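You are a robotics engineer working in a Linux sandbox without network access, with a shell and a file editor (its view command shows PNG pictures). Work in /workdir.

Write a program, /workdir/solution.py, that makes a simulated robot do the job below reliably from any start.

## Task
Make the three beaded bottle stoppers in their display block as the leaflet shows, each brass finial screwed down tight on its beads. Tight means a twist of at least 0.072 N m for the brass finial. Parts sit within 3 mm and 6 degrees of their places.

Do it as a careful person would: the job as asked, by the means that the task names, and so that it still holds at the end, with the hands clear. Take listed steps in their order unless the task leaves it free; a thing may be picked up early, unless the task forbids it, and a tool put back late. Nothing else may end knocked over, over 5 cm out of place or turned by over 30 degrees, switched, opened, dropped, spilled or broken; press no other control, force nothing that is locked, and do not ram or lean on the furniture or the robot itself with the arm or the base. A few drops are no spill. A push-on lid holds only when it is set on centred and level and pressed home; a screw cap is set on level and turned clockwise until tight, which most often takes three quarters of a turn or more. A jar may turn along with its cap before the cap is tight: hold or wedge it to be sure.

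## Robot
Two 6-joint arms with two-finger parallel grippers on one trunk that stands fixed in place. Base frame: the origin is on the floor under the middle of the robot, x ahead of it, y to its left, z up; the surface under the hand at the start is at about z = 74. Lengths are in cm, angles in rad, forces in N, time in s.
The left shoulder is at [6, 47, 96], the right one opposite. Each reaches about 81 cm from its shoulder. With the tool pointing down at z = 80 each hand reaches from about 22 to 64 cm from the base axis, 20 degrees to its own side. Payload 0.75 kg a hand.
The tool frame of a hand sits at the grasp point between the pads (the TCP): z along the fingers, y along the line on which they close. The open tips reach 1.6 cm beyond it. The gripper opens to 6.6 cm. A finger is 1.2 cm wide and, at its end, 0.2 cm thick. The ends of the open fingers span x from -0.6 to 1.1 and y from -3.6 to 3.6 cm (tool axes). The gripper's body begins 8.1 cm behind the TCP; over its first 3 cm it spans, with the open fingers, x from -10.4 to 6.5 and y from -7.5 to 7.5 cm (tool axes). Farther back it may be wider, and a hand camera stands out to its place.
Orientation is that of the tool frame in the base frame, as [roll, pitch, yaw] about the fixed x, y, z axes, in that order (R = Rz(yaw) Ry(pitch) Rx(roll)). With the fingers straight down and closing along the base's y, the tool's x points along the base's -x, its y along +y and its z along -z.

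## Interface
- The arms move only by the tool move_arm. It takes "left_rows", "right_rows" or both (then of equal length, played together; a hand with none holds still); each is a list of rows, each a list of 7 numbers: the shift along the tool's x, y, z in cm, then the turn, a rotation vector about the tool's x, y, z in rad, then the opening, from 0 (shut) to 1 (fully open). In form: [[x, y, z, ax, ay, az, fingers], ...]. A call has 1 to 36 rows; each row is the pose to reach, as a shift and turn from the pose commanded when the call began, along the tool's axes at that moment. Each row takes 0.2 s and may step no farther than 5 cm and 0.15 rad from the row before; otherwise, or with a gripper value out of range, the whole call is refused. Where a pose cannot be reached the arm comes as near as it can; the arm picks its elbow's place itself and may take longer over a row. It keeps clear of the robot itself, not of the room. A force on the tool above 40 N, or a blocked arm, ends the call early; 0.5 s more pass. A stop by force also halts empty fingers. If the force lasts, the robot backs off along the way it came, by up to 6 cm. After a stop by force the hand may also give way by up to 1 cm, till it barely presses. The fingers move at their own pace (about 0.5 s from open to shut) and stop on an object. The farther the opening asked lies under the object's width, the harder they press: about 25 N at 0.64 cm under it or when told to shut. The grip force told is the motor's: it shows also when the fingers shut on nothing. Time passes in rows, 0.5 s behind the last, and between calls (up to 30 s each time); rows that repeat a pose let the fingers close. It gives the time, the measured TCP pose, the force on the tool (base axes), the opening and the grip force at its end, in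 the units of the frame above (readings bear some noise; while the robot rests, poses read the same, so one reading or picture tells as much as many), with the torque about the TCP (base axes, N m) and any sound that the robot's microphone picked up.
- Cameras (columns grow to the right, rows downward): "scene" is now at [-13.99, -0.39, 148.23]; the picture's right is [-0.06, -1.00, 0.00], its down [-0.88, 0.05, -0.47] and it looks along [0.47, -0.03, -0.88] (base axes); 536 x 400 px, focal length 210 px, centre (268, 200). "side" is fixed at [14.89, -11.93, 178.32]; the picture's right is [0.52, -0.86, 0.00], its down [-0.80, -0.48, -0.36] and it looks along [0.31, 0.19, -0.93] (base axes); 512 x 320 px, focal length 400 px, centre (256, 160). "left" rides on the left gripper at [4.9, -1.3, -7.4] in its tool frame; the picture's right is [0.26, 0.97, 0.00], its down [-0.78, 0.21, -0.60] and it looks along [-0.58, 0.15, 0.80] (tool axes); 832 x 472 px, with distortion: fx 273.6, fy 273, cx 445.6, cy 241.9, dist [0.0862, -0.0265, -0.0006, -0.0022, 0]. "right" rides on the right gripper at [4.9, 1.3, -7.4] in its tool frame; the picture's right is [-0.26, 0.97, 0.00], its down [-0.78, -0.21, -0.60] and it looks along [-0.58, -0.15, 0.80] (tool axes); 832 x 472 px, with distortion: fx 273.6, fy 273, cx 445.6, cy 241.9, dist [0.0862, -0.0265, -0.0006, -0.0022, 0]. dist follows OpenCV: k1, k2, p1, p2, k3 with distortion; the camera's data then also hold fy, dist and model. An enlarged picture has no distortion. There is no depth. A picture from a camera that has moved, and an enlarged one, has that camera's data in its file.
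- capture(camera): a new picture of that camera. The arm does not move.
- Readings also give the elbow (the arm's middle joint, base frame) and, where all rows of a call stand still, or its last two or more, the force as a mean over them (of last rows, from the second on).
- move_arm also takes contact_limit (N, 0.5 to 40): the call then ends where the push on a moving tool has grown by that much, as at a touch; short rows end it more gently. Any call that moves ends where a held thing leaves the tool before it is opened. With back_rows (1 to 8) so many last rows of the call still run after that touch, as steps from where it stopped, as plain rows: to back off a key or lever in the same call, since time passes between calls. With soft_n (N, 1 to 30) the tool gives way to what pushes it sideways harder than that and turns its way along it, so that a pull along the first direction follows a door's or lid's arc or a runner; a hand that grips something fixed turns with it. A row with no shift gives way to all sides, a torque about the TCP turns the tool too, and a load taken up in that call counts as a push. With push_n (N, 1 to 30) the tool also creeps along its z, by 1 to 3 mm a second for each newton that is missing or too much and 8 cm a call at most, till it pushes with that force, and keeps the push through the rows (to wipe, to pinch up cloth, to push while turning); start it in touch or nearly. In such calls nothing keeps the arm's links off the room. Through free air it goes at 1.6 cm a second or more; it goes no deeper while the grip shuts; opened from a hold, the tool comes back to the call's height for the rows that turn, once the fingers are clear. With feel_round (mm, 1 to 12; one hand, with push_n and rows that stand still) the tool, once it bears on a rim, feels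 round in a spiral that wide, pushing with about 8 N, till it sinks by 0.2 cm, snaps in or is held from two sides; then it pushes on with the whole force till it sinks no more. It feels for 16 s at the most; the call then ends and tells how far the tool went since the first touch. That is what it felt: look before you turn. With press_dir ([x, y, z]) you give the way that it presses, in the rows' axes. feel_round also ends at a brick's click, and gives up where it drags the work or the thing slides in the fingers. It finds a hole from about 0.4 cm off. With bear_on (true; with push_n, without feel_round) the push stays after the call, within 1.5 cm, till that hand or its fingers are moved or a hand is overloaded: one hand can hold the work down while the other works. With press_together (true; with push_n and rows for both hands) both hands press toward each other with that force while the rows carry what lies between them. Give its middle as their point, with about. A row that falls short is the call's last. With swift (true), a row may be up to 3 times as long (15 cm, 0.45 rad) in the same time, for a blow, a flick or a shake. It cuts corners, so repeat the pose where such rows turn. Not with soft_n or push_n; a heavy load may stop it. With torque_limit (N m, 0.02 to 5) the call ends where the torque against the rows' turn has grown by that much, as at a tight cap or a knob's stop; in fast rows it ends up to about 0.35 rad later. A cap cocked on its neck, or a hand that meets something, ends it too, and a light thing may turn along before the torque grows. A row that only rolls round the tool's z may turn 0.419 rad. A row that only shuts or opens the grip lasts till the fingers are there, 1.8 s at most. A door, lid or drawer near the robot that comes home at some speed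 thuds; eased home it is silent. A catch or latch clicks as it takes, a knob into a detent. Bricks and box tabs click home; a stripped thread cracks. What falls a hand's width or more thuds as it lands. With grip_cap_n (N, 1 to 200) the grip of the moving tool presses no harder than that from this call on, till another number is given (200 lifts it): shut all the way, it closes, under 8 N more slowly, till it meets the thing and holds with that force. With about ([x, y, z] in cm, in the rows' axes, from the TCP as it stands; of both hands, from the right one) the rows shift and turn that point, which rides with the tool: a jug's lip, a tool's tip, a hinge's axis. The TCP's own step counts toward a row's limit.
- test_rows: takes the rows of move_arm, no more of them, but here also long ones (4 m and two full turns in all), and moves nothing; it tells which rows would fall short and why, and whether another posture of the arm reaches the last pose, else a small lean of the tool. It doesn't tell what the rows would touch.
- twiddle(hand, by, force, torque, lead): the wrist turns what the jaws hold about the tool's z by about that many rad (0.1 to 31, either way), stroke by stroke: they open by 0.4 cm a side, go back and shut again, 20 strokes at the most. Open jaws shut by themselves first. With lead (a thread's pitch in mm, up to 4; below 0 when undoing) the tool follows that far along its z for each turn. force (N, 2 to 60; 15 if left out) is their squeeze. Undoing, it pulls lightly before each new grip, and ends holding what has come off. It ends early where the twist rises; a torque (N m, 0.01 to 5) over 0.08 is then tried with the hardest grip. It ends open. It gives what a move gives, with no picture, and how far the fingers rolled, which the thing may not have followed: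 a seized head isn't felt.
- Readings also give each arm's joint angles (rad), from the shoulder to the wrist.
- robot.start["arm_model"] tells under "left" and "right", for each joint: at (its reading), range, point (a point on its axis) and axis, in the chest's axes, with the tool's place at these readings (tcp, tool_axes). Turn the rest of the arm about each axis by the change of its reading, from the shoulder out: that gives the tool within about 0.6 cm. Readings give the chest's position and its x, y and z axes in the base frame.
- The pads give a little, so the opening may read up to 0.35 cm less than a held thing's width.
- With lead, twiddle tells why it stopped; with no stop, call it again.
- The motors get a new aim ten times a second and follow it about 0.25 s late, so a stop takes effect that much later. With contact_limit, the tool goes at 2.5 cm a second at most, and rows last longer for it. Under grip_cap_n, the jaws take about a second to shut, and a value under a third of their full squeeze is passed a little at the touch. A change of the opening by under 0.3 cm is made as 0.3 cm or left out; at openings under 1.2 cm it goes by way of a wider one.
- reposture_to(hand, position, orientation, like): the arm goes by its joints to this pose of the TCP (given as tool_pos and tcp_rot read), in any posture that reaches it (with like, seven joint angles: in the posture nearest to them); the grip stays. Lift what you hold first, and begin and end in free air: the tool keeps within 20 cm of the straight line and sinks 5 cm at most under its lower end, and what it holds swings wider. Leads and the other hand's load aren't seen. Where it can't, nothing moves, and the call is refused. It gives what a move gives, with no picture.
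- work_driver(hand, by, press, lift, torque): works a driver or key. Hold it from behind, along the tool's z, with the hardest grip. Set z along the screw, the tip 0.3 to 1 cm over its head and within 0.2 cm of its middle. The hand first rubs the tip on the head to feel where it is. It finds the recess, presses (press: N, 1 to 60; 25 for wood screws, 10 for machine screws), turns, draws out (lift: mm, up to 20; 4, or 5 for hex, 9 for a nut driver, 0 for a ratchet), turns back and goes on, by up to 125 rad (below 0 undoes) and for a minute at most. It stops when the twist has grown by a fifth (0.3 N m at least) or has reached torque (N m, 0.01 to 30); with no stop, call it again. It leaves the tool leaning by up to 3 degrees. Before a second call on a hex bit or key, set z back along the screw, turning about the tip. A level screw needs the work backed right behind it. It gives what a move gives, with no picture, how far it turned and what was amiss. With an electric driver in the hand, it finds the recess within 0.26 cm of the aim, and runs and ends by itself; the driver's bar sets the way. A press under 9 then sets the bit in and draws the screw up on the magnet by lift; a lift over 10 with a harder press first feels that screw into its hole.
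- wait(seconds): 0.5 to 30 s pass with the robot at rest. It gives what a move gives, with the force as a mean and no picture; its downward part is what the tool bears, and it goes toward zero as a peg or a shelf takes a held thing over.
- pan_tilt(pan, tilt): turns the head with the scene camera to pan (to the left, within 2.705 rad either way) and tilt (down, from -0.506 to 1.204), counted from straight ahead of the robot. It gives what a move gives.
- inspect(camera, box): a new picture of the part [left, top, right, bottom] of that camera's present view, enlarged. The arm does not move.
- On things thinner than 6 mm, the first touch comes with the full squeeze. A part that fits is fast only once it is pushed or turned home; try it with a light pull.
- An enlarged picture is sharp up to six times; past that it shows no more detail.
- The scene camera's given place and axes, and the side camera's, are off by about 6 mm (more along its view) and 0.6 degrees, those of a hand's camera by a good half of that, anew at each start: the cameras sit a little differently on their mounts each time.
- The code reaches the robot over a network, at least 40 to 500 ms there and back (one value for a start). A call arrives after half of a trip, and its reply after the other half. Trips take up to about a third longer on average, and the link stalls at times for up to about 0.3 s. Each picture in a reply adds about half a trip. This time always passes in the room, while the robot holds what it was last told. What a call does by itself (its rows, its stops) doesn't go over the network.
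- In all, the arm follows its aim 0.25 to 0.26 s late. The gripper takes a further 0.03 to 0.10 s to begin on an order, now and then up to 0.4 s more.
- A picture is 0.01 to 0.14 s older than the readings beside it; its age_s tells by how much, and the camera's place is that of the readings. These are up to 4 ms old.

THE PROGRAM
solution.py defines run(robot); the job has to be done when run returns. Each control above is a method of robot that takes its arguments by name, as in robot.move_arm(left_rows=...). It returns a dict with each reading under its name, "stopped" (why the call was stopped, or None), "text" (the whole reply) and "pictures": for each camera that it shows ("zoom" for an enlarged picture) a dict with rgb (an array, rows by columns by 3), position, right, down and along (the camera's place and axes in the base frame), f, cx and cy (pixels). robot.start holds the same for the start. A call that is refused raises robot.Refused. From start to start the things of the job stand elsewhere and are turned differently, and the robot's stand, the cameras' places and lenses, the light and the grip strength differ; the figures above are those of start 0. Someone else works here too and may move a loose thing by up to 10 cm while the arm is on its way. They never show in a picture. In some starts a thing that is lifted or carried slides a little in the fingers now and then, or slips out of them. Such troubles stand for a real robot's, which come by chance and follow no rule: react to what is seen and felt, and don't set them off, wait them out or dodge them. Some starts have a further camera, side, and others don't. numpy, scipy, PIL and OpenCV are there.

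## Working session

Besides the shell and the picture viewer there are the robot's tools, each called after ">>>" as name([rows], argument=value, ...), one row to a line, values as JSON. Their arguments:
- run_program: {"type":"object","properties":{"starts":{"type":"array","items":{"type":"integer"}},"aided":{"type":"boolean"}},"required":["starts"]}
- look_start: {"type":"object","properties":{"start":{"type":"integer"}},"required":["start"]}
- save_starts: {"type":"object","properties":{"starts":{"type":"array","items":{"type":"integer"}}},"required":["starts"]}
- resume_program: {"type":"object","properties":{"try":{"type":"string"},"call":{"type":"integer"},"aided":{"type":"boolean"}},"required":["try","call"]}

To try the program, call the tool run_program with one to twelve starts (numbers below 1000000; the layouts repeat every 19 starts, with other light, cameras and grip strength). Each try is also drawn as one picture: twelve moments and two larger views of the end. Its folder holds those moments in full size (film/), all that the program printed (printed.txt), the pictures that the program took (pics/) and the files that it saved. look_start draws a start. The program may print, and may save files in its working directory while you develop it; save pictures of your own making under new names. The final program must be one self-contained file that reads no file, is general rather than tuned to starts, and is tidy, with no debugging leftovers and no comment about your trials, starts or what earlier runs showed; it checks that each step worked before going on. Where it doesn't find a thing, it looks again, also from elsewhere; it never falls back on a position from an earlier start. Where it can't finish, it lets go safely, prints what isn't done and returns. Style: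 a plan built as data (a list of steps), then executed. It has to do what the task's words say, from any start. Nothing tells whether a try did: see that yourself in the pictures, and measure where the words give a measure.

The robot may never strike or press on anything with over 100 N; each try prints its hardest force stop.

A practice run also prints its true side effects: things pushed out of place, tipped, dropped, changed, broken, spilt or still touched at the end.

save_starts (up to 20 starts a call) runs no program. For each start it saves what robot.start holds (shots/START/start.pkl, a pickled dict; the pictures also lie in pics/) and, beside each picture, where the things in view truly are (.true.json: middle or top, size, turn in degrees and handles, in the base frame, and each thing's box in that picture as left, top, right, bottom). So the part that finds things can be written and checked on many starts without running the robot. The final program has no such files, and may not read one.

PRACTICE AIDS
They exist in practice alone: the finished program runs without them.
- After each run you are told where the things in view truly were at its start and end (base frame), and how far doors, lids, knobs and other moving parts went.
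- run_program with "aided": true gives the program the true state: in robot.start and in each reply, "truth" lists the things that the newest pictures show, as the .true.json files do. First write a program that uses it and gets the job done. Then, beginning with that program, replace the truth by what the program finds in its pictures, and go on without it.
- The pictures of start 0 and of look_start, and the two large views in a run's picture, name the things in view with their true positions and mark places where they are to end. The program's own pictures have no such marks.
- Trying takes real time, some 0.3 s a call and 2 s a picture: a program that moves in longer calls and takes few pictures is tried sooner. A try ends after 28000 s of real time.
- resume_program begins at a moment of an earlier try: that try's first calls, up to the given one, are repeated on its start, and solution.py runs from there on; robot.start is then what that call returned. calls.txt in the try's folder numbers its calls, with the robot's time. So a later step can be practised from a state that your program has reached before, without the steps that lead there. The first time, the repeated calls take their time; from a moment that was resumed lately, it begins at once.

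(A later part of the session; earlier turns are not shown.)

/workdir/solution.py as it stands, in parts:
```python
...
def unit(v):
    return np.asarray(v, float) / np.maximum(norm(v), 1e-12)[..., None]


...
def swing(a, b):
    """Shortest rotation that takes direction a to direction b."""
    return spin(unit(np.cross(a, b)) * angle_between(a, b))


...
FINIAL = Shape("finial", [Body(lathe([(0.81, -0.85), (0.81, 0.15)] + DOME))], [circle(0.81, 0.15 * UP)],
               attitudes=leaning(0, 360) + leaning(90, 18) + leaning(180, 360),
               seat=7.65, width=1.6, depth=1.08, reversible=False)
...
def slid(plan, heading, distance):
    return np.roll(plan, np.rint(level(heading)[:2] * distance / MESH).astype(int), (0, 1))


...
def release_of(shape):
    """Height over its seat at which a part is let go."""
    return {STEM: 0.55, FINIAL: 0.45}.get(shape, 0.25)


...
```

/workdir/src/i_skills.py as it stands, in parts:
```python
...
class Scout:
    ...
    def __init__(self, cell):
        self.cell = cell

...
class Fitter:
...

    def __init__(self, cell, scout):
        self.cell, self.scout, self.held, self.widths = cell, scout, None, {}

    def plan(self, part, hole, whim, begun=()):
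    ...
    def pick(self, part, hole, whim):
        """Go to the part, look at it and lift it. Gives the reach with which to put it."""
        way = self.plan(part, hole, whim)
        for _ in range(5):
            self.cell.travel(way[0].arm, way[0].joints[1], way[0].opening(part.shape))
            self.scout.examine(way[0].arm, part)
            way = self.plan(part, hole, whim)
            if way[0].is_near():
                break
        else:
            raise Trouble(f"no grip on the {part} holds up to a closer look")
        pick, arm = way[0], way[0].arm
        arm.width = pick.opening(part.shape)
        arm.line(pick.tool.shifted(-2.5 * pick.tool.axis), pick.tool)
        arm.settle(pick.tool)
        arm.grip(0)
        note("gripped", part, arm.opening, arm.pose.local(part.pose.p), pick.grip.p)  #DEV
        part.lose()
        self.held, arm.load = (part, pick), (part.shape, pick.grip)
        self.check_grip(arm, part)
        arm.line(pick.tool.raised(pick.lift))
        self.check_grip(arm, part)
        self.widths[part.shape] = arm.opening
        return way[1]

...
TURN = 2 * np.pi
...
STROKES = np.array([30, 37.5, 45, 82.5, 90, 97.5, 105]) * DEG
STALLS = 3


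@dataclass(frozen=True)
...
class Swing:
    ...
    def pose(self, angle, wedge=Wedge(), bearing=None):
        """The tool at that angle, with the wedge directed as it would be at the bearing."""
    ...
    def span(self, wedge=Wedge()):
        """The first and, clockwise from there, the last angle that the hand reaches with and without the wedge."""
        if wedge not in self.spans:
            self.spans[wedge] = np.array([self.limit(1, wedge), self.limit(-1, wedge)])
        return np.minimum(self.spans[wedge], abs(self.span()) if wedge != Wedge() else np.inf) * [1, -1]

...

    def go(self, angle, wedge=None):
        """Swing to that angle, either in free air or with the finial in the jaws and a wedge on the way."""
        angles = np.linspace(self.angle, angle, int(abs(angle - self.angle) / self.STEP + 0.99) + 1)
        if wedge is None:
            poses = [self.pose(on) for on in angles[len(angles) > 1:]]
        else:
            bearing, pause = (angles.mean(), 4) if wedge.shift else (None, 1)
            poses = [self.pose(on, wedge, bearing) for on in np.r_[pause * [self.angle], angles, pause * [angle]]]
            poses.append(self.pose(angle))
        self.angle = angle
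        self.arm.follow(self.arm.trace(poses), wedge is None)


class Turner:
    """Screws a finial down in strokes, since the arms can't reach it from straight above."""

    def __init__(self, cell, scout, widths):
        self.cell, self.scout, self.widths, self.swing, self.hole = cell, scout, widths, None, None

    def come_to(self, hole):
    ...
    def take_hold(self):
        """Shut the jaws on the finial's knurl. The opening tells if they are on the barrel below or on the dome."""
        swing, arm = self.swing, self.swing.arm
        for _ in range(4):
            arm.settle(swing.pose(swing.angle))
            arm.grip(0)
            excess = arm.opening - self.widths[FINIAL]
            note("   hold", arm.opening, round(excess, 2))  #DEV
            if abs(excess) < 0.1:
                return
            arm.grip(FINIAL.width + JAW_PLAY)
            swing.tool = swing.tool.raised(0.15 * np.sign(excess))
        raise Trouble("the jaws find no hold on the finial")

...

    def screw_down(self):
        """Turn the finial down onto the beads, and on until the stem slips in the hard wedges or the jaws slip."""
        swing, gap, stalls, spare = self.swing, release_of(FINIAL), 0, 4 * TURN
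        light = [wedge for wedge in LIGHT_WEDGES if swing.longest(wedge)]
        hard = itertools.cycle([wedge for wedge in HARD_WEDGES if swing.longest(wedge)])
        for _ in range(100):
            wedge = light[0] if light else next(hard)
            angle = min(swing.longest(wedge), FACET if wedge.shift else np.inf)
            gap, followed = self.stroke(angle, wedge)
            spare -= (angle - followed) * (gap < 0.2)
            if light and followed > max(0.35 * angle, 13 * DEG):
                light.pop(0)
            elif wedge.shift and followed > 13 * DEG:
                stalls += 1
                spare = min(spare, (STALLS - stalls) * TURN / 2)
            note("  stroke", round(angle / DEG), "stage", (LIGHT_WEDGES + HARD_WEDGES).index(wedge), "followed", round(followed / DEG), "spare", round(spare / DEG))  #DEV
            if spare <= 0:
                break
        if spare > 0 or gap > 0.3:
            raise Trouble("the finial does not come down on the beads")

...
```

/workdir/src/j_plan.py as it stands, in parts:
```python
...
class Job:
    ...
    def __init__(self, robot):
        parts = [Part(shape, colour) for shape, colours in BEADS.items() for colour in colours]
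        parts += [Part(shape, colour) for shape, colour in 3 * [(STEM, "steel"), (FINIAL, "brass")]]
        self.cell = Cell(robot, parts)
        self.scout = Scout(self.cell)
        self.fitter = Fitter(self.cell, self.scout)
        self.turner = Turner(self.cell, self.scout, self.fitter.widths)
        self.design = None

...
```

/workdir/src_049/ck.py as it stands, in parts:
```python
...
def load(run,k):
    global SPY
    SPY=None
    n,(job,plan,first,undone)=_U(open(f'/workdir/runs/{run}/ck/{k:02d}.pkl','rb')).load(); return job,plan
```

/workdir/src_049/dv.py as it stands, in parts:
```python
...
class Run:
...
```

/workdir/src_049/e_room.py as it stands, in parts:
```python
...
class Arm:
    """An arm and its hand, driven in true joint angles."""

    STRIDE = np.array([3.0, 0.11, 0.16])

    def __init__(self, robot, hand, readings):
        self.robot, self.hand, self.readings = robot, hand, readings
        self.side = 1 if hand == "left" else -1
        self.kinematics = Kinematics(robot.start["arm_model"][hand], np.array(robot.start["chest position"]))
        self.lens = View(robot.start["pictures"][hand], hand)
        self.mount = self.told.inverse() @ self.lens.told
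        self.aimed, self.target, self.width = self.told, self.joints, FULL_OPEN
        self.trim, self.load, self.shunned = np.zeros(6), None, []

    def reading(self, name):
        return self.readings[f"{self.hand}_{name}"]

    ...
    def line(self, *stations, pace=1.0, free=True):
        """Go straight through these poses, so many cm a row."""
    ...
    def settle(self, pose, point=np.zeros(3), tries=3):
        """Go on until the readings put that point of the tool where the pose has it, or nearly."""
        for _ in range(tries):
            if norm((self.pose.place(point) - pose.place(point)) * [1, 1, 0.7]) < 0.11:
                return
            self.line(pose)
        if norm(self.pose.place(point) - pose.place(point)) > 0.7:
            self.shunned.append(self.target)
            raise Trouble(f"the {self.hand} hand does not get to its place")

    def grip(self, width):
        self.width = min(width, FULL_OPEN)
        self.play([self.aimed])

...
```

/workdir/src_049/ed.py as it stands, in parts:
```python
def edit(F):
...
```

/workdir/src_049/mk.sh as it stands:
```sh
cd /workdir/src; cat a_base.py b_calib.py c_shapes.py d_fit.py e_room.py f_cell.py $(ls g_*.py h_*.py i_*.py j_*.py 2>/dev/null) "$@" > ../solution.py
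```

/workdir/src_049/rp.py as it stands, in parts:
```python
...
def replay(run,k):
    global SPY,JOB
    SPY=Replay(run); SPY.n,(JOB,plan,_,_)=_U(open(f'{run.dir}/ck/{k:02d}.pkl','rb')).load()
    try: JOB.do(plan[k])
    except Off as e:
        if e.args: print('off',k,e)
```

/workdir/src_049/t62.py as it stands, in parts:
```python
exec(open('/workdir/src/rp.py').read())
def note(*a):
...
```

```bash
cd /workdir; cat > /tmp/f3.py <<'EOF'
import pickle,glob,numpy as np
F=[]
for d in sorted(glob.glob('/workdir/runs/04[0368]_*')):
    try: L=pickle.load(open(d+'/spy.pkl','rb'))
    except Exception as e: continue
    L=L if isinstance(L,list) else L['log']
    f=[]
    for n,e in enumerate(L):
        if not isinstance(e,tuple) or e[0]!='move_arm': continue
        nm,a,r=e
        h='left' if 'left_rows' in a else 'right'
        if h+'_force' in r and r[h+'_finger_force']<3: f.append((r[h+'_force'][2],n))
    if not f: continue
    f=np.array(f); F.append(f[:,0]); o=np.argsort(-f[:,0])[:5]
    if f[:,0].max()>11: print(d[-12:],len(f),np.percentile(f[:,0],[50,90,99]).round(1),f[o].round(0).astype(int).tolist())
F=np.concatenate(F); print([(t,int((F>t).sum())) for t in (8,10,12,14,16,20)],len(F))
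EOF
python3 /tmp/f3.py; grep -E "watch|stroke|swings|STEP" runs/048_start108/log.txt | awk '/screw down/{c++} c==1' | cut -c1-150 | grep -v change | head -150 | awk '{$1="";$2=""; print}' | sed 's/| true//' | paste - - | cut -c1-220
```

```text
/046_start80 412 [-0.1  1.2  4. ] [[13, 188], [5, 468], [5, 170], [5, 169], [4, 762]]
/046_start81 446 [-0.2  1.2  7.7] [[12, 179], [10, 803], [8, 178], [8, 177], [8, 773]]
/046_start90 452 [-0.1  1.5  8.9] [[14, 411], [13, 409], [13, 410], [10, 789], [9, 114]]
/046_start92 444 [-0.2  1.3  7.5] [[12, 198], [10, 197], [10, 259], [9, 196], [8, 258]]
/046_start94 390 [-0.1  1.5  8.3] [[14, 404], [10, 390], [10, 111], [9, 402], [8, 389]]
048_start101 567 [-0.2  1.3  8.3] [[12, 566], [10, 565], [10, 168], [9, 564], [9, 169]]
048_start104 438 [-0.1  1.5  9.1] [[14, 435], [12, 434], [10, 765], [10, 767], [9, 450]]
048_start107 449 [-0.1  1.3  5.9] [[36, 439], [26, 438], [24, 437], [20, 436], [7, 814]]
048_start109 423 [-0.2  1.4  9.7] [[12, 776], [12, 418], [10, 718], [10, 719], [10, 416]]
/048_start95 447 [-0.2  1.6 12.3] [[23, 445], [20, 444], [17, 443], [13, 442], [13, 112]]
[(8, 82), (10, 31), (12, 17), (14, 8), (16, 7), (20, 5)] 11427
  ==== STEP 6 screw down the brass finial (middle stopper) cpu 101	  swings [('l', [45, 45, 45, 45]), ('l', [45, 45, 45, 0]), ('r', [45, 45, 45, 45]), ('r', [45, 45, 45, 0]), ('r', [82, 45, 45, 45]), ('r', [
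  watch gap 0.58 followed 10 [-0.17 -0.01 0.72]  [57.0, -4.0, 87.5] yaw -100.0 tilt 0 stem [57.0, -4.0, 81.5] yaw -55.0 tilt 0	  watch gap 0.55 followed 0 [-0.13 -0. 0.69]  [57.0, -4.0, 87.5] yaw -100.0 tilt 0 stem [57.0
  watch gap 0.54 followed 24 [-0.16 -0.1 0.69]  [56.9, -4.0, 87.5] yaw -145.0 tilt 0 stem [56.9, -4.0, 81.5] yaw -79.0 tilt 0	  stroke 45 stage 0 followed 24 spare 1440
  watch gap 0.53 followed 0 [-0.25 -0.15 0.69]  [56.9, -4.0, 87.5] yaw -145.0 tilt 0 stem [56.9, -4.0, 81.5] yaw -79.0 tilt 0	  watch gap 0.53 followed 0 [-0.18 -0.15 0.7 ]  [57.0, -4.0, 87.4] yaw 168.0 tilt 0 stem [57.0
  stroke 45 stage 1 followed 0 spare 1440	  watch gap 0.53 followed 0 [-0.08 -0.11 0.67]  [57.1, -4.0, 87.4] yaw 122.0 tilt 0 stem [57.1, -4.0, 81.5] yaw -79.0 tilt 0
  stroke 45 stage 1 followed 0 spare 1440	  watch gap 0.54 followed 0 [-0.08 -0.1 0.68]  [57.1, -4.0, 87.4] yaw 77.0 tilt 0 stem [57.1, -4.0, 81.5] yaw -79.0 tilt 0
  stroke 45 stage 1 followed 0 spare 1440	  watch gap 0.54 followed 0 [-0.07 -0.12 0.66]  [57.1, -4.0, 87.4] yaw 32.0 tilt 0 stem [57.1, -4.0, 81.5] yaw -79.0 tilt 0
  stroke 45 stage 1 followed 0 spare 1440	  watch gap 0.55 followed 1 [-0.09 -0.13 0.65]  [57.1, -4.0, 87.4] yaw -14.0 tilt 0 stem [57.1, -4.0, 81.5] yaw -80.0 tilt 0
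  stroke 45 stage 1 followed 1 spare 1440	  watch gap 0.54 followed 0 [-0.11 -0.15 0.67]  [57.0, -4.0, 87.4] yaw -59.0 tilt 0 stem [57.0, -4.0, 81.5] yaw -78.0 tilt 0
  stroke 45 stage 1 followed 0 spare 1440	  watch gap 0.52 followed 0 [-0.19 -0.13 0.68]  [57.0, -4.0, 87.4] yaw -103.0 tilt 0 stem [57.0, -4.0, 81.5] yaw -78.0 tilt 0
  stroke 45 stage 1 followed 0 spare 1440	  watch gap 0.50 followed 0 [-0.19 -0.11 0.68]  [57.0, -4.0, 87.4] yaw -148.0 tilt 0 stem [57.0, -4.0, 81.5] yaw -78.0 tilt 0
  stroke 45 stage 1 followed 0 spare 1440	  watch gap 0.50 followed 0 [-0.21 -0.14 0.64]  [57.0, -4.0, 87.4] yaw 166.0 tilt 0 stem [57.0, -4.0, 81.5] yaw -78.0 tilt 0
  stroke 45 stage 1 followed 0 spare 1440	  watch gap 0.49 followed 0 [-0.22 -0.15 0.63]  [57.0, -4.0, 87.4] yaw 121.0 tilt 0 stem [57.0, -4.0, 81.5] yaw -79.0 tilt 0
  stroke 45 stage 1 followed 0 spare 1440	  watch gap 0.48 followed 0 [-0.08 -0.12 0.64]  [57.1, -4.0, 87.4] yaw 76.0 tilt 0 stem [57.1, -4.0, 81.5] yaw -79.0 tilt 0
  stroke 45 stage 1 followed 0 spare 1440	  watch gap 0.49 followed 0 [-0.09 -0.14 0.6 ]  [57.1, -4.0, 87.3] yaw 31.0 tilt 0 stem [57.1, -4.0, 81.5] yaw -79.0 tilt 0
  stroke 45 stage 1 followed 0 spare 1440	  watch gap 0.47 followed 0 [-0.1 -0.15 0.62]  [57.1, -4.0, 87.3] yaw -14.0 tilt 0 stem [57.1, -4.0, 81.5] yaw -79.0 tilt 0
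  stroke 45 stage 1 followed 0 spare 1440	  watch gap 0.44 followed 0 [-0.17 -0.17 0.68]  [57.0, -4.0, 87.3] yaw -59.0 tilt 0 stem [57.0, -4.0, 81.5] yaw -78.0 tilt 0
  stroke 45 stage 1 followed 0 spare 1440	  watch gap 0.44 followed 0 [-0.21 -0.14 0.6 ]  [57.0, -4.0, 87.3] yaw -104.0 tilt 0 stem [57.0, -4.0, 81.5] yaw -78.0 tilt 0
  stroke 45 stage 1 followed 0 spare 1440	  watch gap 0.44 followed 0 [-0.18 -0.13 0.58]  [57.0, -4.0, 87.3] yaw -149.0 tilt 0 stem [57.0, -4.0, 81.5] yaw -79.0 tilt 0
  stroke 45 stage 1 followed 0 spare 1440	  watch gap 0.43 followed 0 [-0.19 -0.15 0.6 ]  [57.0, -4.0, 87.3] yaw 166.0 tilt 0 stem [57.0, -4.0, 81.5] yaw -78.0 tilt 0
  stroke 45 stage 1 followed 0 spare 1440	  watch gap 0.42 followed 0 [-0.22 -0.16 0.58]  [57.0, -4.0, 87.3] yaw 121.0 tilt 0 stem [57.0, -4.0, 81.5] yaw -78.0 tilt 0
  stroke 45 stage 1 followed 0 spare 1440	  watch gap 0.41 followed 0 [-0.11 -0.12 0.56]  [57.0, -4.0, 87.3] yaw 76.0 tilt 0 stem [57.0, -4.0, 81.5] yaw -78.0 tilt 0
  stroke 45 stage 1 followed 0 spare 1440	  watch gap 0.41 followed 0 [-0.14 -0.11 0.53]  [57.0, -4.0, 87.3] yaw 31.0 tilt 0 stem [57.0, -4.0, 81.5] yaw -79.0 tilt 0
  stroke 45 stage 1 followed 0 spare 1440	  watch gap 0.39 followed 0 [-0.16 -0.12 0.54]  [57.0, -4.0, 87.3] yaw -14.0 tilt 0 stem [57.0, -4.0, 81.5] yaw -79.0 tilt 0
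  stroke 45 stage 1 followed 0 spare 1440	  watch gap 0.38 followed 0 [-0.22 -0.13 0.56]  [57.0, -4.0, 87.3] yaw -59.0 tilt 0 stem [57.0, -4.0, 81.5] yaw -79.0 tilt 0
  stroke 45 stage 1 followed 0 spare 1440	  watch gap 0.38 followed 0 [-0.15 -0.14 0.53]  [57.0, -4.0, 87.3] yaw -104.0 tilt 0 stem [57.0, -4.0, 81.5] yaw -79.0 tilt 0
  stroke 45 stage 1 followed 0 spare 1440	  watch gap 0.38 followed 0 [-0.2 -0.14 0.5 ]  [57.0, -4.0, 87.2] yaw -149.0 tilt 0 stem [57.0, -4.0, 81.5] yaw -78.0 tilt 0
  stroke 45 stage 1 followed 0 spare 1440	  watch gap 0.35 followed 0 [-0.12 -0.14 0.55]  [57.1, -4.0, 87.2] yaw 166.0 tilt 0 stem [57.1, -4.0, 81.5] yaw -79.0 tilt 0
  stroke 45 stage 1 followed 0 spare 1440	  watch gap 0.35 followed 0 [-0.13 -0.07 0.47]  [57.0, -4.0, 87.2] yaw 121.0 tilt 0 stem [57.0, -4.0, 81.5] yaw -78.0 tilt 0
  stroke 45 stage 1 followed 0 spare 1440	  watch gap 0.36 followed 1 [-0.16 -0.1 0.47]  [57.0, -4.0, 87.2] yaw 76.0 tilt 0 stem [57.0, -4.0, 81.5] yaw -79.0 tilt 0
  stroke 45 stage 1 followed 1 spare 1440	  watch gap 0.34 followed 0 [-0.22 -0.14 0.5 ]  [57.0, -4.0, 87.2] yaw 31.0 tilt 0 stem [57.0, -4.0, 81.5] yaw -79.0 tilt 0
  stroke 45 stage 1 followed 0 spare 1440	  watch gap 0.32 followed 0 [-0.12 -0.12 0.5 ]  [57.0, -4.0, 87.2] yaw -14.0 tilt 0 stem [57.0, -4.0, 81.5] yaw -79.0 tilt 0
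  stroke 45 stage 1 followed 0 spare 1440	  watch gap 0.29 followed 0 [-0.13 -0.17 0.52]  [57.0, -4.0, 87.2] yaw -59.0 tilt 0 stem [57.0, -4.0, 81.5] yaw -79.0 tilt 0
  stroke 45 stage 1 followed 0 spare 1440	  watch gap 0.27 followed 0 [-0.19 -0.16 0.49]  [57.0, -4.0, 87.2] yaw -104.0 tilt 0 stem [57.0, -4.0, 81.5] yaw -78.0 tilt 0
  stroke 45 stage 1 followed 0 spare 1440	  watch gap 0.26 followed 1 [-0.1 -0.12 0.43]  [57.0, -4.0, 87.2] yaw -149.0 tilt 0 stem [57.0, -4.0, 81.5] yaw -79.0 tilt 0
  stroke 45 stage 1 followed 1 spare 1440	  watch gap 0.25 followed 0 [-0.13 -0.12 0.44]  [57.0, -4.0, 87.2] yaw 166.0 tilt 0 stem [57.0, -4.0, 81.5] yaw -79.0 tilt 0
  stroke 45 stage 1 followed 0 spare 1440	  watch gap 0.24 followed 0 [-0.12 -0.15 0.45]  [57.1, -4.0, 87.2] yaw 121.0 tilt 0 stem [57.1, -4.0, 81.5] yaw -78.0 tilt 0
  stroke 45 stage 1 followed 0 spare 1440	  watch gap 0.22 followed 1 [-0.11 -0.13 0.46]  [57.1, -4.0, 87.1] yaw 76.0 tilt 0 stem [57.1, -4.0, 81.5] yaw -79.0 tilt 0
  stroke 45 stage 1 followed 1 spare 1440	  watch gap 0.22 followed 0 [-0.12 -0.14 0.42]  [57.0, -4.0, 87.1] yaw 30.0 tilt 0 stem [57.0, -4.0, 81.5] yaw -79.0 tilt 0
  stroke 45 stage 1 followed 0 spare 1440	  watch gap 0.20 followed 0 [-0.1 -0.13 0.44]  [57.1, -4.0, 87.1] yaw -14.0 tilt 0 stem [57.1, -4.0, 81.5] yaw -79.0 tilt 0
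  stroke 45 stage 1 followed 0 spare 1440	  watch gap 0.20 followed 0 [-0.1 -0.17 0.4 ]  [57.0, -4.0, 87.1] yaw -59.0 tilt 0 stem [57.0, -4.0, 81.5] yaw -79.0 tilt 0
  stroke 45 stage 1 followed 0 spare 1395	  watch gap 0.20 followed 0 [-0.13 -0.14 0.38]  [57.0, -4.0, 87.1] yaw -104.0 tilt 0 stem [57.0, -4.0, 81.5] yaw -78.0 tilt 0
  stroke 45 stage 1 followed 0 spare 1395	  watch gap 0.21 followed 0 [-0.19 -0.14 0.36]  [57.0, -4.0, 87.1] yaw -150.0 tilt 0 stem [57.0, -4.0, 81.5] yaw -78.0 tilt 0
  stroke 45 stage 1 followed 0 spare 1395	  watch gap 0.19 followed 1 [-0.16 -0.14 0.4 ]  [57.0, -4.0, 87.1] yaw 166.0 tilt 0 stem [57.0, -4.0, 81.5] yaw -78.0 tilt 0
  stroke 45 stage 1 followed 1 spare 1351	  watch gap 0.18 followed 0 [-0.16 -0.14 0.37]  [57.0, -4.0, 87.1] yaw 121.0 tilt 0 stem [57.0, -4.0, 81.5] yaw -78.0 tilt 0
  stroke 45 stage 1 followed 0 spare 1306	  watch gap 0.18 followed 0 [-0.2 -0.07 0.37]  [57.0, -4.0, 87.1] yaw 76.0 tilt 0 stem [57.0, -4.0, 81.5] yaw -78.0 tilt 0
  stroke 45 stage 1 followed 0 spare 1261	  watch gap 0.17 followed 0 [-0.17 -0.12 0.36]  [57.0, -4.0, 87.1] yaw 31.0 tilt 0 stem [57.0, -4.0, 81.5] yaw -80.0 tilt 0
  stroke 45 stage 1 followed 0 spare 1216	  watch gap 0.16 followed 0 [-0.16 -0.14 0.36]  [57.0, -4.0, 87.1] yaw -14.0 tilt 0 stem [57.0, -4.0, 81.5] yaw -79.0 tilt 0
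  stroke 45 stage 1 followed 0 spare 1171	  watch gap 0.15 followed 0 [-0.14 -0.2 0.37]  [57.1, -4.0, 87.1] yaw -59.0 tilt 0 stem [57.1, -4.0, 81.5] yaw -79.0 tilt 0
  stroke 45 stage 1 followed 0 spare 1126	  watch gap 0.14 followed 5 [-0.14 -0.18 0.34]  [57.0, -4.0, 87.0] yaw -103.0 tilt 0 stem [57.0, -4.0, 81.5] yaw -84.0 tilt 0
  stroke 45 stage 1 followed 5 spare 1086	  watch gap 0.13 followed 43 [-0.07 -0.14 0.31]  [57.1, -4.0, 87.0] yaw -147.0 tilt 0 stem [57.1, -4.0, 81.5] yaw -127.0 tilt 0
  stroke 45 stage 1 followed 43 spare 1083	  watch gap 0.12 followed 36 [-0.1 -0.09 0.31]  [57.1, -4.0, 87.0] yaw 169.0 tilt 0 stem [57.1, -4.0, 81.5] yaw -163.0 tilt 0
  stroke 45 stage 2 followed 36 spare 1074	  watch gap 0.12 followed 32 [-0.08 -0.15 0.29]  [57.1, -4.0, 87.0] yaw 132.0 tilt 0 stem [57.1, -4.0, 81.5] yaw 165.0 tilt 0
  stroke 45 stage 3 followed 32 spare 360	  watch gap 0.10 followed 0 [-0.02 -0.06 0.24]  [57.1, -4.0, 87.0] yaw 132.0 tilt 0 stem [57.1, -4.0, 81.5] yaw 165.0 tilt 0
  watch gap 0.07 followed 35 [-0.14 -0.03 0.24]  [57.0, -4.0, 87.0] yaw 96.0 tilt 0 stem [57.0, -4.0, 81.5] yaw 130.0 tilt 0	  stroke 45 stage 4 followed 35 spare 180
  watch gap 0.08 followed 0 [-0.17 -0.12 0.25]  [57.0, -4.0, 87.0] yaw 96.0 tilt 0 stem [57.0, -4.0, 81.5] yaw 130.0 tilt 0	  watch gap 0.10 followed 10 [-0.15 -0.14 0.26]  [57.0, -4.0, 87.0] yaw 84.0 tilt 0 stem [57.0, 
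  stroke 45 stage 5 followed 10 spare 145	  watch gap 0.07 followed 0 [-0.09 -0.07 0.26]  [57.0, -4.0, 87.0] yaw 84.0 tilt 0 stem [57.0, -4.0, 81.5] yaw 119.0 tilt 0
  watch gap 0.04 followed 4 [-0.12 0.02 0.22]  [57.0, -4.0, 87.0] yaw 50.0 tilt 0 stem [57.0, -4.0, 81.5] yaw 115.0 tilt 0	  stroke 45 stage 6 followed 4 spare 105
  watch gap 0.07 followed 0 [-0.13 -0.07 0.21]  [57.0, -4.0, 87.0] yaw 50.0 tilt 0 stem [57.0, -4.0, 81.5] yaw 115.0 tilt 0	  watch gap 0.09 followed 17 [-0.12 -0.15 0.23]  [57.0, -4.1, 87.0] yaw 33.0 tilt 0 stem [57.0, 
  stroke 45 stage 3 followed 17 spare 0	  watch gap 0.11 followed 0 [-0.11 -0.14 0.25]  [57.0, -4.1, 87.0] yaw 33.0 tilt 0 stem [57.0, -4.1, 81.5] yaw 98.0 tilt 0
  watch gap 0.07 followed 0 [-0.11 -0.12 0.3 ]  [57.0, -4.1, 87.0] yaw 33.0 tilt 0 stem [57.0, -4.1, 81.5] yaw 98.0 tilt 0	  watch gap 0.05 followed 58 [-0.06 -0.1 0.26]  [57.0, -4.1, 87.0] yaw -24.0 tilt 0 stem [57.0, -
  watch gap 0.07 followed 0 [-0.06 -0.12 0.24]  [57.0, -4.1, 87.0] yaw -24.0 tilt 0 stem [57.0, -4.1, 81.5] yaw 40.0 tilt 0	  watch gap 0.10 followed 0 [-0.15 -0.18 0.24]  [57.0, -4.1, 87.0] yaw -24.0 tilt 0 stem [57.0, 
  watch gap 0.11 followed 36 [-0.15 -0.2 0.28]  [57.0, -4.1, 87.0] yaw -61.0 tilt 0 stem [57.0, -4.1, 81.5] yaw 4.0 tilt 0	  watch gap 0.11 followed 0 [-0.11 -0.16 0.3 ]  [57.0, -4.1, 87.0] yaw -61.0 tilt 0 stem [57.0, -
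  ==== STEP 7 put on the steel stem (left stopper) cpu 155	  ==== STEP 8 put on the teal cube (left stopper) cpu 165
  ==== STEP 9 put on the white round (left stopper) cpu 170	  ==== STEP 10 put on the pink barrel (left stopper) cpu 174
  ==== STEP 11 put on the brass finial (left stopper) cpu 180	
```

```bash
cd /workdir/src; python3 - <<'EOF'
exec(open('/workdir/src/ed.py').read())
with edit('e_room.py') as e:
    e('''    STRIDE = np.array([3.0, 0.11, 0.16])
''','''    STRIDE = np.array([3.0, 0.11, 0.16])
    BEARING_FORCE = 12.0
''')
    e('''        """Go on until the readings put that point of the tool where the pose has it, or nearly."""
''','''        """Go on until the readings put that point of the tool where the pose has it, or the hand bears on something."""
''')
    e('''                return
            self.line(pose)
''','''                return
            if self.reading("force")[2] < self.BEARING_FORCE:
                self.line(pose)
''')
with edit('i_skills.py') as e:
    e('''        self.cell, self.scout, self.held, self.widths = cell, scout, None, {}
''','''        self.cell, self.scout, self.held = cell, scout, None
''')
    e('''        self.widths[part.shape] = arm.opening
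''','')
    e('''STALLS = 3
''','''STALLS = 3
PAD_GIVE = 0.135
''')
    e('''    def __init__(self, cell, scout, widths):
        self.cell, self.scout, self.widths, self.swing, self.hole = cell, scout, widths, None, None
''','''    def __init__(self, cell, scout):
        self.cell, self.scout, self.swing, self.hole = cell, scout, None, None
''')
    e('''        for _ in range(4):
            arm.settle(swing.pose(swing.angle))
            arm.grip(0)
            excess = arm.opening - self.widths[FINIAL]
''','''        for tolerance in (0.08, 0.1, 0.12, 0.14):
            arm.settle(swing.pose(swing.angle))
            arm.grip(0)
            excess = arm.opening + PAD_GIVE - FINIAL.width
''')
    e('''            if abs(excess) < 0.1:
''','''            if abs(excess) < tolerance:
''')
    e('''    def go(self, angle, wedge=None):
''','''    def push_of(self, wedge):
        """The level direction in which a wedge pushes the stopper."""
        middle = self.span(wedge).mean()
        return unit((self.pose(middle, wedge).p - self.pose(middle).p) * [1, 1, 0])

    def go(self, angle, wedge=None):
''')
    e('''    def screw_down(self):
''','''    def next_wedge(self, wedges, slid):
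        """The next of the hard wedges, unless that would push the block farther the way it has slid."""
        wedge = next(wedges)
        if self.swing.push_of(wedge) @ slid < 0.3:
            return wedge
        return min((wedge, next(wedges)), key=lambda one: self.swing.push_of(one) @ slid)

    def screw_down(self):
''')
    e('''        swing, gap, stalls, spare = self.swing, release_of(FINIAL), 0, 4 * TURN
''','''        swing, home, gap, stalls, spare = self.swing, self.swing.centre, release_of(FINIAL), 0, 4 * TURN
''')
    e('''            wedge = light[0] if light else next(hard)
''','''            wedge = light[0] if light else next(hard) if stalls else self.next_wedge(hard, swing.centre - home)
            if wedge.shift: note("  push", swing.push_of(wedge), "slid", swing.centre - home)  #DEV
''')
with edit('j_plan.py') as e:
    e('Turner(self.cell, self.scout, self.fitter.widths)','Turner(self.cell, self.scout)')
EOF
sh mk.sh spy.py; cp ../solution.py /workdir/sol050.py; sh fin.sh; python3 lint.py ../solution.py; grep -n widths ../solution.py
cat > /tmp/r1.py <<'EOF'
exec(open('/workdir/src/rp.py').read())
def note(*a):
    if a[0] in("  push","  stroke","TROUBLE","  front"): print(*a)
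R=Run(sys.argv[1]); t0=time.time()
for k in map(int,sys.argv[2:]): print('step',k); replay(R,k)
print(time.time()-t0)
EOF
(BUILD=/workdir/sol050.py timeout 280 python3 /tmp/r1.py 048_start108 6 > /tmp/o1.txt 2>&1 & BUILD=/workdir/sol050.py timeout 280 python3 /tmp/r1.py 048_start101 17 18 > /tmp/o2.txt 2>&1; wait); tail -n 16 /tmp/o1.txt; tail -n 30 /tmp/o2.txt
```

```text
unused def look_round
unused local look_round step
unused def make_room
unused local make_room step
unused def stand_clear
unused local stand_clear attempt
unused local stand_clear step
undefined set()
  stroke 45 stage 1 followed 43 spare 1083
  stroke 45 stage 2 followed 36 spare 1074
  push [ 0.64 -0.77 -0.  ] slid [ 0.07 -0.09 -0.41]
  stroke 45 stage 3 followed 32 spare 360
  push [-0.66  0.75 -0.  ] slid [ 0.09 -0.14 -0.43]
  stroke 45 stage 4 followed 35 spare 180
  push [ 0.63 -0.78 -0.  ] slid [ 0.03 -0.03 -0.49]
  stroke 45 stage 5 followed 10 spare 145
  push [-0.67  0.74 -0.  ] slid [ 0.02 -0.13 -0.46]
  stroke 45 stage 6 followed 4 spare 105
  push [ 0.64 -0.77 -0.  ] slid [ 0.06  0.02 -0.5 ]
  stroke 45 stage 3 followed 17 spare 0
  front -172 -83 97
  front 130 -142 38
  front 34 -177 3
54.38005328178406
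step 17
step 18
  stroke 105 stage 0 followed 23 spare 1440
  stroke 105 stage 0 followed 10 spare 1440
  stroke 105 stage 0 followed 16 spare 1440
  stroke 105 stage 0 followed 12 spare 1440
  stroke 105 stage 0 followed 14 spare 1440
  stroke 105 stage 0 followed 49 spare 1440
  stroke 105 stage 1 followed 0 spare 1440
  stroke 105 stage 1 followed 0 spare 1440
off 18 1208 inspect move_arm
40.05477571487427
```

```bash
cd /workdir; grep -E "^1(19[6-9]|20[0-9]|21[0-5]) " runs/048_start101/log.txt | cut -c1-150; sed -n '1198,1210p' runs/048_start101/calls.txt | tr '\n' ';'; cp solution.py final_b.py; diff final_a.py final_b.py; rm -rf __pycache__
```

```text
1198 1926.7    turn collar 0.72 55
1198 1926.7    turn cube 0.75 84
1198 1926.7    base [(0.71, array([-0.01,  0.04,  0.07]))]
1198 1926.7    part 0.66 [ 0.    0.    0.    0.01  0.05 -0.04]
1198 1926.7    watch gap 0.31 followed 0 [-0.05 -0.01  0.39]  | true [57.0, -11.1, 87.3] yaw 29.0 tilt 0 stem [57.0, -11.1, 81.5] yaw 170.0 tilt 0
1198 1926.7      change [ 0.01  0.05 -0.04] 0.66
1198 1926.7   stroke 105 stage 1 followed 0 spare 1440
1199 1928.4    hold 1.48 0.04
1200 1932.8    half 1.48  | true [57.0, -11.0, 87.3] yaw -80.0 tilt 0 stem [57.0, -11.1, 81.5] yaw 170.0 tilt 0
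1203 1937.8    turn collar 0.72 59
1203 1937.8    turn cube 0.77 0
1203 1937.8    base [(0.73, array([-0.01,  0.07,  0.06]))]
1203 1937.8    part 0.67 [ 0.    0.    0.    0.01  0.03 -0.02]
1203 1937.8    watch gap 0.30 followed 0 [-0.05 -0.01  0.36]  | true [57.0, -11.1, 87.3] yaw -80.0 tilt 0 stem [57.0, -11.1, 81.5] yaw 170.0 tilt 0
1203 1937.8      change [ 0.01  0.04 -0.02] 0.67
1203 1937.8   stroke 105 stage 1 followed 0 spare 1440
1204 1939.6    hold 1.44 0.0
1205 1944.1    half 1.44  | true [57.0, -10.9, 87.3] yaw 175.0 tilt 1 stem [57.0, -11.0, 81.5] yaw 170.0 tilt 1
1208 1948.9    turn collar 0.72 60
1208 1948.9    turn cube 0.75 0
1208 1948.9    base [(0.7, array([0.01, 0.07, 0.07]))]
1208 1948.9    part 0.66 [ 0.    0.    0.   -0.01  0.09 -0.06]
1208 1948.9    watch gap 0.28 followed 0 [-0.05  0.05  0.35]  | true [57.0, -11.1, 87.3] yaw 175.0 tilt 0 stem [57.0, -11.1, 81.5] yaw 170.0 tilt 0
1208 1948.9      change [-0.01  0.09 -0.06] 0.66
1208 1948.9   stroke 105 stage 1 followed 0 spare 1440
1209 1950.6    hold 1.48 0.04
1210 1955.0    half 1.48  | true [57.0, -11.0, 87.3] yaw 70.0 tilt 1 stem [57.0, -11.0, 81.5] yaw 170.0 tilt 1
1213 1960.0    turn collar 0.72 0
1213 1960.0    turn cube 0.74 0
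1213 1960.0    base [(0.71, array([-0.04,  0.03,  0.07]))]
1213 1960.0    part 0.68 [ 0.    0.    0.    0.01  0.06 -0.  ]
1213 1960.0    watch gap 0.28 followed 0 [-0.08 -0.01  0.35]  | true [57.0, -11.1, 87.3] yaw 70.0 tilt 0 stem [57.0, -11.1, 81.5] yaw 170.0 tilt 0
1213 1960.0      change [ 0.01  0.06 -0.  ] 0.68
1213 1960.0   stroke 105 stage 1 followed 0 spare 1440
1214 1961.8    hold 1.48 0.04
1215 1966.2    half 1.48  | true [56.9, -11.0, 87.3] yaw -38.0 tilt 1 stem [56.9, -11.0, 81.5] yaw 170.0 tilt 1
1198 1926.8 s inspect;1199 1928.4 s move_arm;1200 1932.8 s move_arm;1201 1934.2 s move_arm;1202 1937.8 s move_arm;1203 1937.9 s inspect;1204 1939.6 s move_arm;1205 1944.1 s move_arm;1206 1945.3 s move_arm;1207 1948.9 s move_arm;1208 1949.0 s inspect;1209 1950.6 s move_arm;1210 1955.0 s move_arm;758a759
>     BEARING_FORCE = 12.0
889c890
<         """Go on until the readings put that point of the tool where the pose has it, or nearly."""
---
>         """Go on until the readings put that point of the tool where the pose has it, or the hand bears on something."""
893c894,895
<             self.line(pose)
---
>             if self.reading("force")[2] < self.BEARING_FORCE:
>                 self.line(pose)
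1686c1688
<         self.cell, self.scout, self.held, self.widths = cell, scout, None, {}
---
>         self.cell, self.scout, self.held = cell, scout, None
1729d1730
<         self.widths[part.shape] = arm.opening
1883a1885
> PAD_GIVE = 0.135
1942a1945,1949
>     def push_of(self, wedge):
>         """The level direction in which a wedge pushes the stopper."""
>         middle = self.span(wedge).mean()
>         return unit((self.pose(middle, wedge).p - self.pose(middle).p) * [1, 1, 0])
> 
1959,1960c1966,1967
<     def __init__(self, cell, scout, widths):
<         self.cell, self.scout, self.widths, self.swing, self.hole = cell, scout, widths, None, None
---
>     def __init__(self, cell, scout):
>         self.cell, self.scout, self.swing, self.hole = cell, scout, None, None
2003c2010
<         for _ in range(4):
---
>         for tolerance in (0.08, 0.1, 0.12, 0.14):
2006,2007c2013,2014
<             excess = arm.opening - self.widths[FINIAL]
<             if abs(excess) < 0.1:
---
>             excess = arm.opening + PAD_GIVE - FINIAL.width
>             if abs(excess) < tolerance:
2025a2033,2039
>     def next_wedge(self, wedges, slid):
>         """The next of the hard wedges, unless that would push the block farther the way it has slid."""
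>         wedge = next(wedges)
>         if self.swing.push_of(wedge) @ slid < 0.3:
>             return wedge
>         return min((wedge, next(wedges)), key=lambda one: self.swing.push_of(one) @ slid)
> 
2028c2042
<         swing, gap, stalls, spare = self.swing, release_of(FINIAL), 0, 4 * TURN
---
>         swing, home, gap, stalls, spare = self.swing, self.swing.centre, release_of(FINIAL), 0, 4 * TURN
2032c2046
<             wedge = light[0] if light else next(hard)
---
>             wedge = light[0] if light else next(hard) if stalls else self.next_wedge(hard, swing.centre - home)
2103c2117
<         self.turner = Turner(self.cell, self.scout, self.fitter.widths)
---
>         self.turner = Turner(self.cell, self.scout)
```

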